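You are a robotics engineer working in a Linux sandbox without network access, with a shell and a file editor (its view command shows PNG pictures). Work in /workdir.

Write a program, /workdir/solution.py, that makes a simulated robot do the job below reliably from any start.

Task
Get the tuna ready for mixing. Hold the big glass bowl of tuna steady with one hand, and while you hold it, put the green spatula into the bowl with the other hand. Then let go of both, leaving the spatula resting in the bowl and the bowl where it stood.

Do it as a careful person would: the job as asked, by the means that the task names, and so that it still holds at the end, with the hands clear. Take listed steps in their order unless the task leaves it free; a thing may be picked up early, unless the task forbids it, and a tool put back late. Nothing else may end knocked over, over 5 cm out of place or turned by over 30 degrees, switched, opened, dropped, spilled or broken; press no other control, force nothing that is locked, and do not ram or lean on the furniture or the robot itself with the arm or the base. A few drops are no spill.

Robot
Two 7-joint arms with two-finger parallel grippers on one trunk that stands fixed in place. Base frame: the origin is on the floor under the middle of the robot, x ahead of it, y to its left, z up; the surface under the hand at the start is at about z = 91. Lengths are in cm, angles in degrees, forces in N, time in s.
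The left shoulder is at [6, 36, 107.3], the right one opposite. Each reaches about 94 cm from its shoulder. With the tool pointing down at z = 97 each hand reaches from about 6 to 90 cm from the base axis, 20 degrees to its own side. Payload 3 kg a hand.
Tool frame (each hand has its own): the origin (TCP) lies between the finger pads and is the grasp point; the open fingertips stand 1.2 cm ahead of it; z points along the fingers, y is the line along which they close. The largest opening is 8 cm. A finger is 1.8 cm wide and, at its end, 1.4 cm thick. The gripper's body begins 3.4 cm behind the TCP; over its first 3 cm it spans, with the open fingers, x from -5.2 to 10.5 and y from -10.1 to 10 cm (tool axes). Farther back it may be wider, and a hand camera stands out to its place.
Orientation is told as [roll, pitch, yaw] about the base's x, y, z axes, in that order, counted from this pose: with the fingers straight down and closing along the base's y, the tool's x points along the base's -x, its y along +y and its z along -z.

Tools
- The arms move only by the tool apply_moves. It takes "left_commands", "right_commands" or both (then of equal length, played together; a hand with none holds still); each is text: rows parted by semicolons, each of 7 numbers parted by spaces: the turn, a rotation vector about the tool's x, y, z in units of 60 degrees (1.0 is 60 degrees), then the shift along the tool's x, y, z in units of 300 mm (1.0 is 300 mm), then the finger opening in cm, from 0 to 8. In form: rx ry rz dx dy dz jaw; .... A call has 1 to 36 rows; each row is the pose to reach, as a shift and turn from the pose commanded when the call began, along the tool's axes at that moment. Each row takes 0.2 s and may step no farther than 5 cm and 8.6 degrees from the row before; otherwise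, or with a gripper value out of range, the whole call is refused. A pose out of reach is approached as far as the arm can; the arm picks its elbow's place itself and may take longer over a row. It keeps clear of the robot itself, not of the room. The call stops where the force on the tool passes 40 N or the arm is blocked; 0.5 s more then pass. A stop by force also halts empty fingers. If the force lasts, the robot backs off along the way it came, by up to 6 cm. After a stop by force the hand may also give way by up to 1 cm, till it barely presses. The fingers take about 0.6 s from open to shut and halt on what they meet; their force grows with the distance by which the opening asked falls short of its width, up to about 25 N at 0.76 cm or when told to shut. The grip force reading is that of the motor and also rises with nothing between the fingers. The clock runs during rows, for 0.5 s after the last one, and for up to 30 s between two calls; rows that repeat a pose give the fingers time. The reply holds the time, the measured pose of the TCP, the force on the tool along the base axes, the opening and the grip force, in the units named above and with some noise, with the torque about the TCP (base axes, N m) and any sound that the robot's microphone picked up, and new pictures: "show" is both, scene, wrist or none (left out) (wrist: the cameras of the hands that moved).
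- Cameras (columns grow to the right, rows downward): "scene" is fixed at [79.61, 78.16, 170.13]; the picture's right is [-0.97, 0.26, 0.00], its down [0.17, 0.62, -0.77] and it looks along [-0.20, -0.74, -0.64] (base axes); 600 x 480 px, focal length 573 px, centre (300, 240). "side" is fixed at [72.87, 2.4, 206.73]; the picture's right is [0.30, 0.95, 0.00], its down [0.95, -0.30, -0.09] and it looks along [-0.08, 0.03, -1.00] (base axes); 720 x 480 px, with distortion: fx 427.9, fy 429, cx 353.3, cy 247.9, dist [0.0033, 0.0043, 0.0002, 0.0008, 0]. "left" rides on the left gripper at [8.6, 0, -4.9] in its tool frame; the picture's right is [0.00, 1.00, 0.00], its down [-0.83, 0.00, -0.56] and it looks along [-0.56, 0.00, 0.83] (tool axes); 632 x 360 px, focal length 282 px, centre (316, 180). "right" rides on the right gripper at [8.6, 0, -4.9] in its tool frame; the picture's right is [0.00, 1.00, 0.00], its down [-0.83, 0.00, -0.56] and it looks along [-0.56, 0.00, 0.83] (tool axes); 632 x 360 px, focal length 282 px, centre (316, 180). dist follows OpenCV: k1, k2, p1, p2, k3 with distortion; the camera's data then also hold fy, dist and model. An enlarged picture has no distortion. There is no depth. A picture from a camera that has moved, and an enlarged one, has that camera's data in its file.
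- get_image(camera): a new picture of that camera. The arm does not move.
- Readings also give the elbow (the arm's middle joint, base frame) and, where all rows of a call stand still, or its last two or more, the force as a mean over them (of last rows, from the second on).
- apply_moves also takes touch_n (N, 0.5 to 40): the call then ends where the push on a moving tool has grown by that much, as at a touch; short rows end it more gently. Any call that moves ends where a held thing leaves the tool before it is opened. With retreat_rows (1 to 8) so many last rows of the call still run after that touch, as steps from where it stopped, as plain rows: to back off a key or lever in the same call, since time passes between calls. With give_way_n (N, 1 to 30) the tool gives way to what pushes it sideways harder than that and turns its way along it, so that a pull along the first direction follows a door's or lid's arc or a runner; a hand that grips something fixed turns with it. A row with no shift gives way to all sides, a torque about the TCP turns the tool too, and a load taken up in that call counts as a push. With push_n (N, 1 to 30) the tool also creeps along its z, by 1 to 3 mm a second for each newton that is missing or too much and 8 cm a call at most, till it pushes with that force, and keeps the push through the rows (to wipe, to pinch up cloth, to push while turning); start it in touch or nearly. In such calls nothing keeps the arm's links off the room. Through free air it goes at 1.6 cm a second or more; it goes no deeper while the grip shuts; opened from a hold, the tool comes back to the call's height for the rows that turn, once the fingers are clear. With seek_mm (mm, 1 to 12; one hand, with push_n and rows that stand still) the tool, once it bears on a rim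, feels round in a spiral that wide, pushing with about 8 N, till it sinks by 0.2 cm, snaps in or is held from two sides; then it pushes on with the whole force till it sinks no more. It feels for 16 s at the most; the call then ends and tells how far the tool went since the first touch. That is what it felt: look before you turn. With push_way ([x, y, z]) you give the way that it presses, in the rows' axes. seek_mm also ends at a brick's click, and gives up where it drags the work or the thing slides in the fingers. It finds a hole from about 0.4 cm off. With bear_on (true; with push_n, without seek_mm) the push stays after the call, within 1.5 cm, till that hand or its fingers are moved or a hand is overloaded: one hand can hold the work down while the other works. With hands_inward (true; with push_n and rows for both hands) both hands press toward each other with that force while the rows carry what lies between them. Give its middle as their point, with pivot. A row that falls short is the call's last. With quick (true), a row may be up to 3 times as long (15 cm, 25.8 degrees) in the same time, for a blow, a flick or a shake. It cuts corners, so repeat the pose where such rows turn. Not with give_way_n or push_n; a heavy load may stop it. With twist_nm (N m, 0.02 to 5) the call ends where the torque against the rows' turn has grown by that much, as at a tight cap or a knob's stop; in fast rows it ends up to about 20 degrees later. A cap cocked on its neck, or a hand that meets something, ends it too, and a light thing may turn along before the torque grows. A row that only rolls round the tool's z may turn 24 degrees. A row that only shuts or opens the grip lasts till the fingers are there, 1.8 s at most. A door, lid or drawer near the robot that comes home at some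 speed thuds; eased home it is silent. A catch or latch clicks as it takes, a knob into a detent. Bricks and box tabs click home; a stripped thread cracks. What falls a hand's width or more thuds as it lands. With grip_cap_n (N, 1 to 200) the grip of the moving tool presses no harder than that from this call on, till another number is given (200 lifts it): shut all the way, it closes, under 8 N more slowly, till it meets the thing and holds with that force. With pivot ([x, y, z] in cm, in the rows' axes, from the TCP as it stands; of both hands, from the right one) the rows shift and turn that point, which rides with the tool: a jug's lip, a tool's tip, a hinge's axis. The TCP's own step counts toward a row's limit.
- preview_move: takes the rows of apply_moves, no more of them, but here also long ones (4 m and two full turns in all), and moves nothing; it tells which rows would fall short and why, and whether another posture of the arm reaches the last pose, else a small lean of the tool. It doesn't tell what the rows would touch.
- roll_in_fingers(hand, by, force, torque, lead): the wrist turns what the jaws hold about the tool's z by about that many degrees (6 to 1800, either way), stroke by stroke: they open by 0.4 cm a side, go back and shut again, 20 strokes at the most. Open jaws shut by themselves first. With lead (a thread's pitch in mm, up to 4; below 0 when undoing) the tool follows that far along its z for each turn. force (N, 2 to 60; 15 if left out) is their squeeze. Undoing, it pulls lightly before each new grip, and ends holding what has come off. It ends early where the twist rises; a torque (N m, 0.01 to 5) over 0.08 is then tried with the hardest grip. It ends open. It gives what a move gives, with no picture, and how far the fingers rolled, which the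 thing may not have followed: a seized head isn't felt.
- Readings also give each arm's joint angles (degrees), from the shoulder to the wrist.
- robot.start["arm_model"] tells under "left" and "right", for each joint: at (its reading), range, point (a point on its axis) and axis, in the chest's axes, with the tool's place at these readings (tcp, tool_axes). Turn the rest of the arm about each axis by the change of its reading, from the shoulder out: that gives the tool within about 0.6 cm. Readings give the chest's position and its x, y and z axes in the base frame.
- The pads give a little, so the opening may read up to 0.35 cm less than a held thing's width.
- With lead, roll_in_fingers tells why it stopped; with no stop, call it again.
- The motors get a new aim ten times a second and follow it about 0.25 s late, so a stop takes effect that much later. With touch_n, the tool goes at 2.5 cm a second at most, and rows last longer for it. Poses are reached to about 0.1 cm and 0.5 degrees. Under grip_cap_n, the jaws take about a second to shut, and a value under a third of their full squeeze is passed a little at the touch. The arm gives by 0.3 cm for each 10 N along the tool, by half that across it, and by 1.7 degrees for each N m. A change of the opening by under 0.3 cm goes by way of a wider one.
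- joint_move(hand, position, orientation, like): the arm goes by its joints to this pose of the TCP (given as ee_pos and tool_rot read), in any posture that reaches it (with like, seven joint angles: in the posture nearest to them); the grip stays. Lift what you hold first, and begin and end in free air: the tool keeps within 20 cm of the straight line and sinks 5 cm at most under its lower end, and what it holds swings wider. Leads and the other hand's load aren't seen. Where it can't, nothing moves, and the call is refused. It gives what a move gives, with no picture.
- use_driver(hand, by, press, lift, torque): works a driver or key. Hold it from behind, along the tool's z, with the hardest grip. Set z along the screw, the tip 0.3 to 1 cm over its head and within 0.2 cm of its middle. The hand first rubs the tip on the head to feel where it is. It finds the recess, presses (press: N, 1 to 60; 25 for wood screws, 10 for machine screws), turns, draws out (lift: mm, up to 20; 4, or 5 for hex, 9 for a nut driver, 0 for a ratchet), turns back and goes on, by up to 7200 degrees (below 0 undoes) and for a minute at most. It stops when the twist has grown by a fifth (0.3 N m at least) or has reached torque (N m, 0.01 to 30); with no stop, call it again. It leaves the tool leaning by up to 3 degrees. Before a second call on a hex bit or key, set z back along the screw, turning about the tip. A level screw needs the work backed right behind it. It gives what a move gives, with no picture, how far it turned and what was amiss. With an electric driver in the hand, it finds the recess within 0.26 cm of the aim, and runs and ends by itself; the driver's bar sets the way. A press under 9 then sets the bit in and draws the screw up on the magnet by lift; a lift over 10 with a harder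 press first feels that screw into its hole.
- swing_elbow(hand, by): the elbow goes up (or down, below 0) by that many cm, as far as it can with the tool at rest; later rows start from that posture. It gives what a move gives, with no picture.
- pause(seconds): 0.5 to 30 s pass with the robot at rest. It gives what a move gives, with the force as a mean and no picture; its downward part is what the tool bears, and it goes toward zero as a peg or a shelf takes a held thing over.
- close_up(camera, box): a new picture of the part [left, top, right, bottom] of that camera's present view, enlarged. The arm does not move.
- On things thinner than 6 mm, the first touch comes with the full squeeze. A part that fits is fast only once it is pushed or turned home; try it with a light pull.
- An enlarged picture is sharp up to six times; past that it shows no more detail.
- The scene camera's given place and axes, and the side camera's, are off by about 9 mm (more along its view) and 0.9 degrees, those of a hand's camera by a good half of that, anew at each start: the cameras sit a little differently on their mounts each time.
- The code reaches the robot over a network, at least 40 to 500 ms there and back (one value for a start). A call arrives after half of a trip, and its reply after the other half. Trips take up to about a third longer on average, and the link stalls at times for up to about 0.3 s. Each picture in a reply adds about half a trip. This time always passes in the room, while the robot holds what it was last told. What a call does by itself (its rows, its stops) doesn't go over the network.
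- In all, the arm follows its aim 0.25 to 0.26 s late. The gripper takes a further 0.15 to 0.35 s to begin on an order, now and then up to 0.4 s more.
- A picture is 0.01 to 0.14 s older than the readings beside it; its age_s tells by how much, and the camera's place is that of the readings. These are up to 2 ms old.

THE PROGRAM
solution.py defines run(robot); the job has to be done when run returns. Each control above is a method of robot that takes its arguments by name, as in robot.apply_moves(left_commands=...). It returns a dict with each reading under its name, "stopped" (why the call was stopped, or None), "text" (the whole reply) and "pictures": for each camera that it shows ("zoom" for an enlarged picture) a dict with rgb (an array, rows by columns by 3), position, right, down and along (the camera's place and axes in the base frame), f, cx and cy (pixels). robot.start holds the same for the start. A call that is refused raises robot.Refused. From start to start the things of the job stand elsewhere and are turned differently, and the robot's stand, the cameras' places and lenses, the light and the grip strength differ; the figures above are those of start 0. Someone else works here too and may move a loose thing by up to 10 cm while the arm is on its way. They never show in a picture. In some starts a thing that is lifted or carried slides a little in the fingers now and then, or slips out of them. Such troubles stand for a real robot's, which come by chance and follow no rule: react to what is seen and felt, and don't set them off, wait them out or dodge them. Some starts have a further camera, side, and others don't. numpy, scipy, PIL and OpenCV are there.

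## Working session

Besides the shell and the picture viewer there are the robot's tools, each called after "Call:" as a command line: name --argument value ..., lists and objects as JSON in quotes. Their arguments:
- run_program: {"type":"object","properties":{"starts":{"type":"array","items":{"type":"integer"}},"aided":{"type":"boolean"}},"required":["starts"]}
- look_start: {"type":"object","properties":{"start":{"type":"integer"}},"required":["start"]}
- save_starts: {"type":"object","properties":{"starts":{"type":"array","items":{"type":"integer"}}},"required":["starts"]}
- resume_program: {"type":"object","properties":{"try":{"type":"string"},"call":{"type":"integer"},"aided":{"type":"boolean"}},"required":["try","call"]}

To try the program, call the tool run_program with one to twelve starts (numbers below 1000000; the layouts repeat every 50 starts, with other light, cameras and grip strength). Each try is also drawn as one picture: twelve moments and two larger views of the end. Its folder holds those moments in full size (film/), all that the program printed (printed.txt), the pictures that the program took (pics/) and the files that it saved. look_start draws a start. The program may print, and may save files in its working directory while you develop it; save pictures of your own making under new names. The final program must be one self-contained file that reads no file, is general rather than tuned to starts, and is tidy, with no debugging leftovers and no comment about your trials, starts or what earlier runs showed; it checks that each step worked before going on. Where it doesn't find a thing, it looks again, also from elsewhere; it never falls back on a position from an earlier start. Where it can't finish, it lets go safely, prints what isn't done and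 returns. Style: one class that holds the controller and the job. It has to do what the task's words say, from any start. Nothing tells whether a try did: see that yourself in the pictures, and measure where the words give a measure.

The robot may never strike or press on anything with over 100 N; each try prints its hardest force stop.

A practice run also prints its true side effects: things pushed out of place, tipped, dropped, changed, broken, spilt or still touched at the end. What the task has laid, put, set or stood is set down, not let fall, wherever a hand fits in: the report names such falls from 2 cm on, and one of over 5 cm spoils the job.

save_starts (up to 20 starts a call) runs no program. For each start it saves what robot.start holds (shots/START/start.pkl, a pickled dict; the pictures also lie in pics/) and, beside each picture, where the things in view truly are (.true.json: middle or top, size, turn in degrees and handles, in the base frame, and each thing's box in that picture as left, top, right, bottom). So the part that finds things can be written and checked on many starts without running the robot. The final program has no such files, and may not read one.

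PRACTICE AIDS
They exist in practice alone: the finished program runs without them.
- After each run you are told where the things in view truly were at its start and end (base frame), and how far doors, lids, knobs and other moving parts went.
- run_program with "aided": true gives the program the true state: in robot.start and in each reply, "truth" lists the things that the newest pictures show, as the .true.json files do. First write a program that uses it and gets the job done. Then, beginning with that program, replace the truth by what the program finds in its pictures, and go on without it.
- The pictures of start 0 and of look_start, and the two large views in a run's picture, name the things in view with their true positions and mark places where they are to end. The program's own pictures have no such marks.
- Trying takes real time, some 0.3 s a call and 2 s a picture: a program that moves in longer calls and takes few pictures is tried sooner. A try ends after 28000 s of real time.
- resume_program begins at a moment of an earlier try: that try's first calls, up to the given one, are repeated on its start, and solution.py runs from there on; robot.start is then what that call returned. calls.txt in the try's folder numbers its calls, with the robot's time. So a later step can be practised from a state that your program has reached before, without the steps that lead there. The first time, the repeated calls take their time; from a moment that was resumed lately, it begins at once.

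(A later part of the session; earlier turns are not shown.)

View /tmp/m038.png

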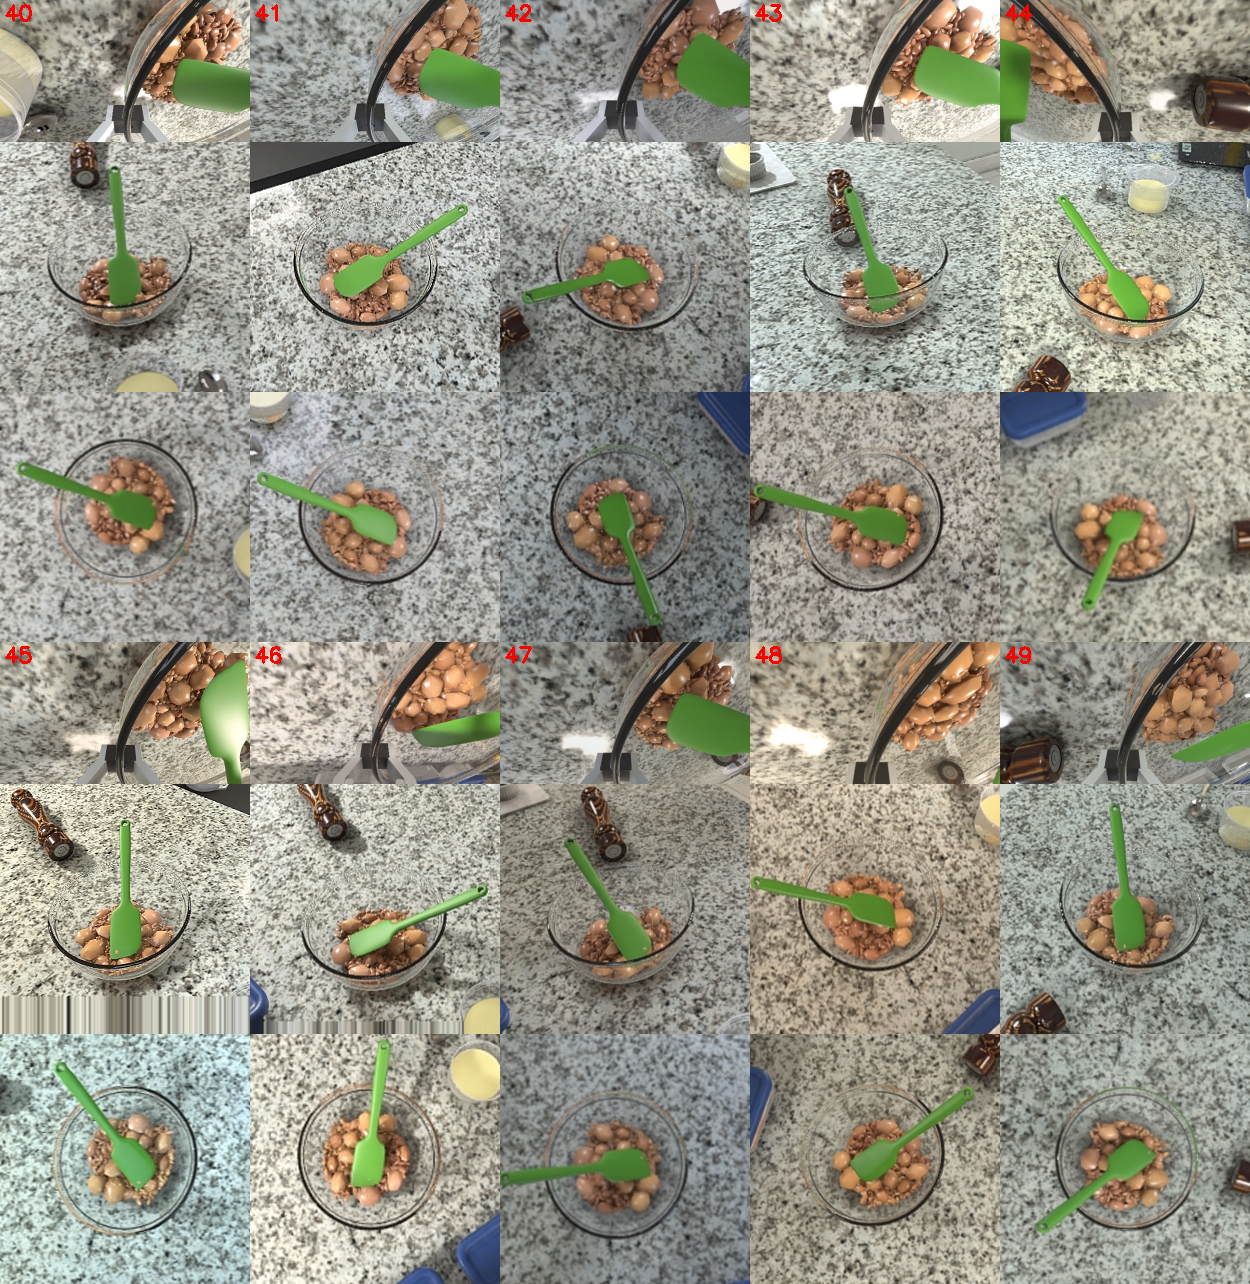

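View /workdir/runs/038_start43/film.png

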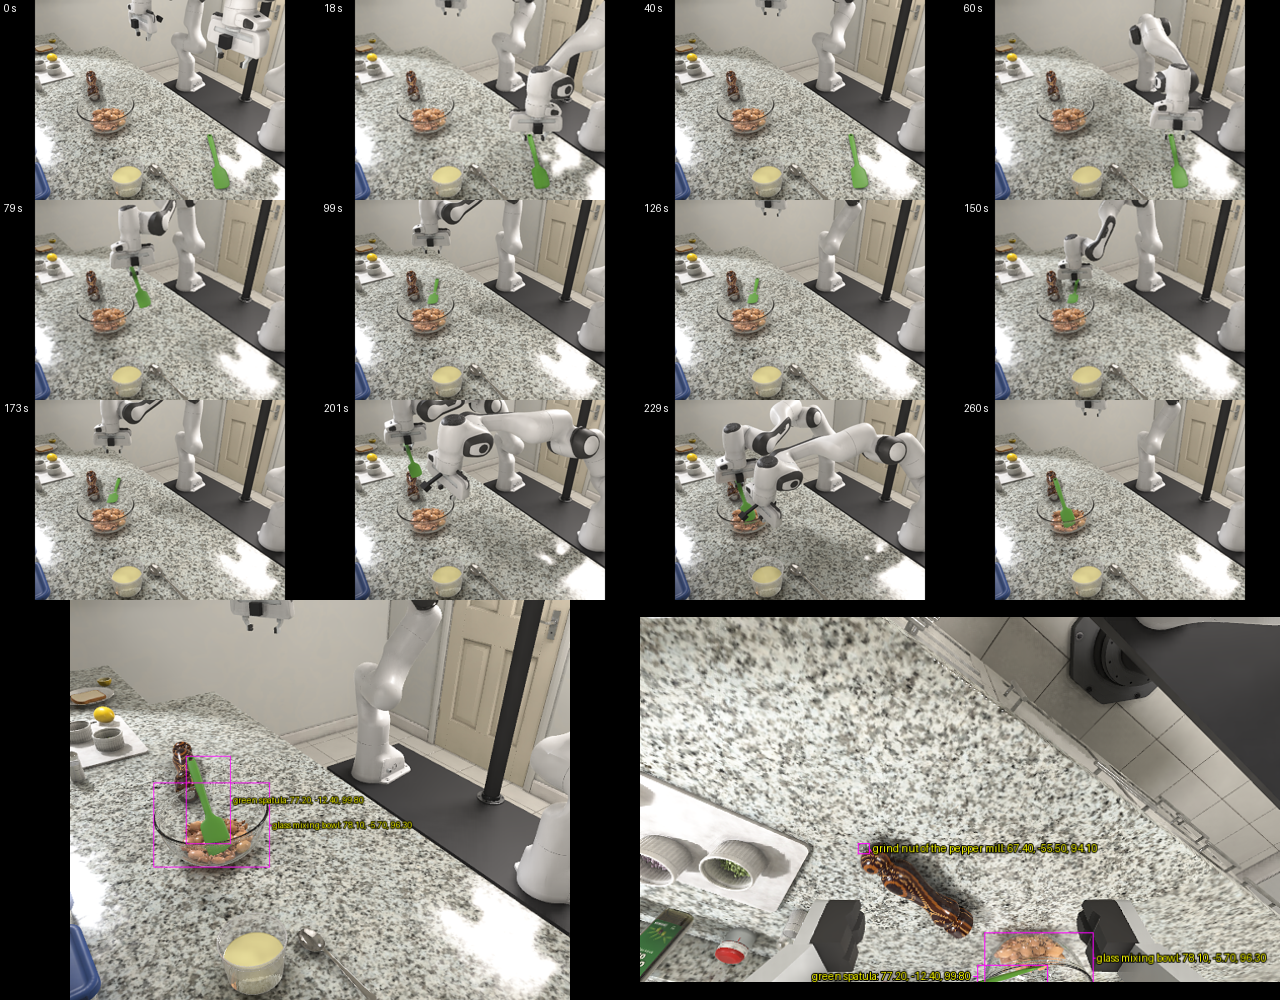

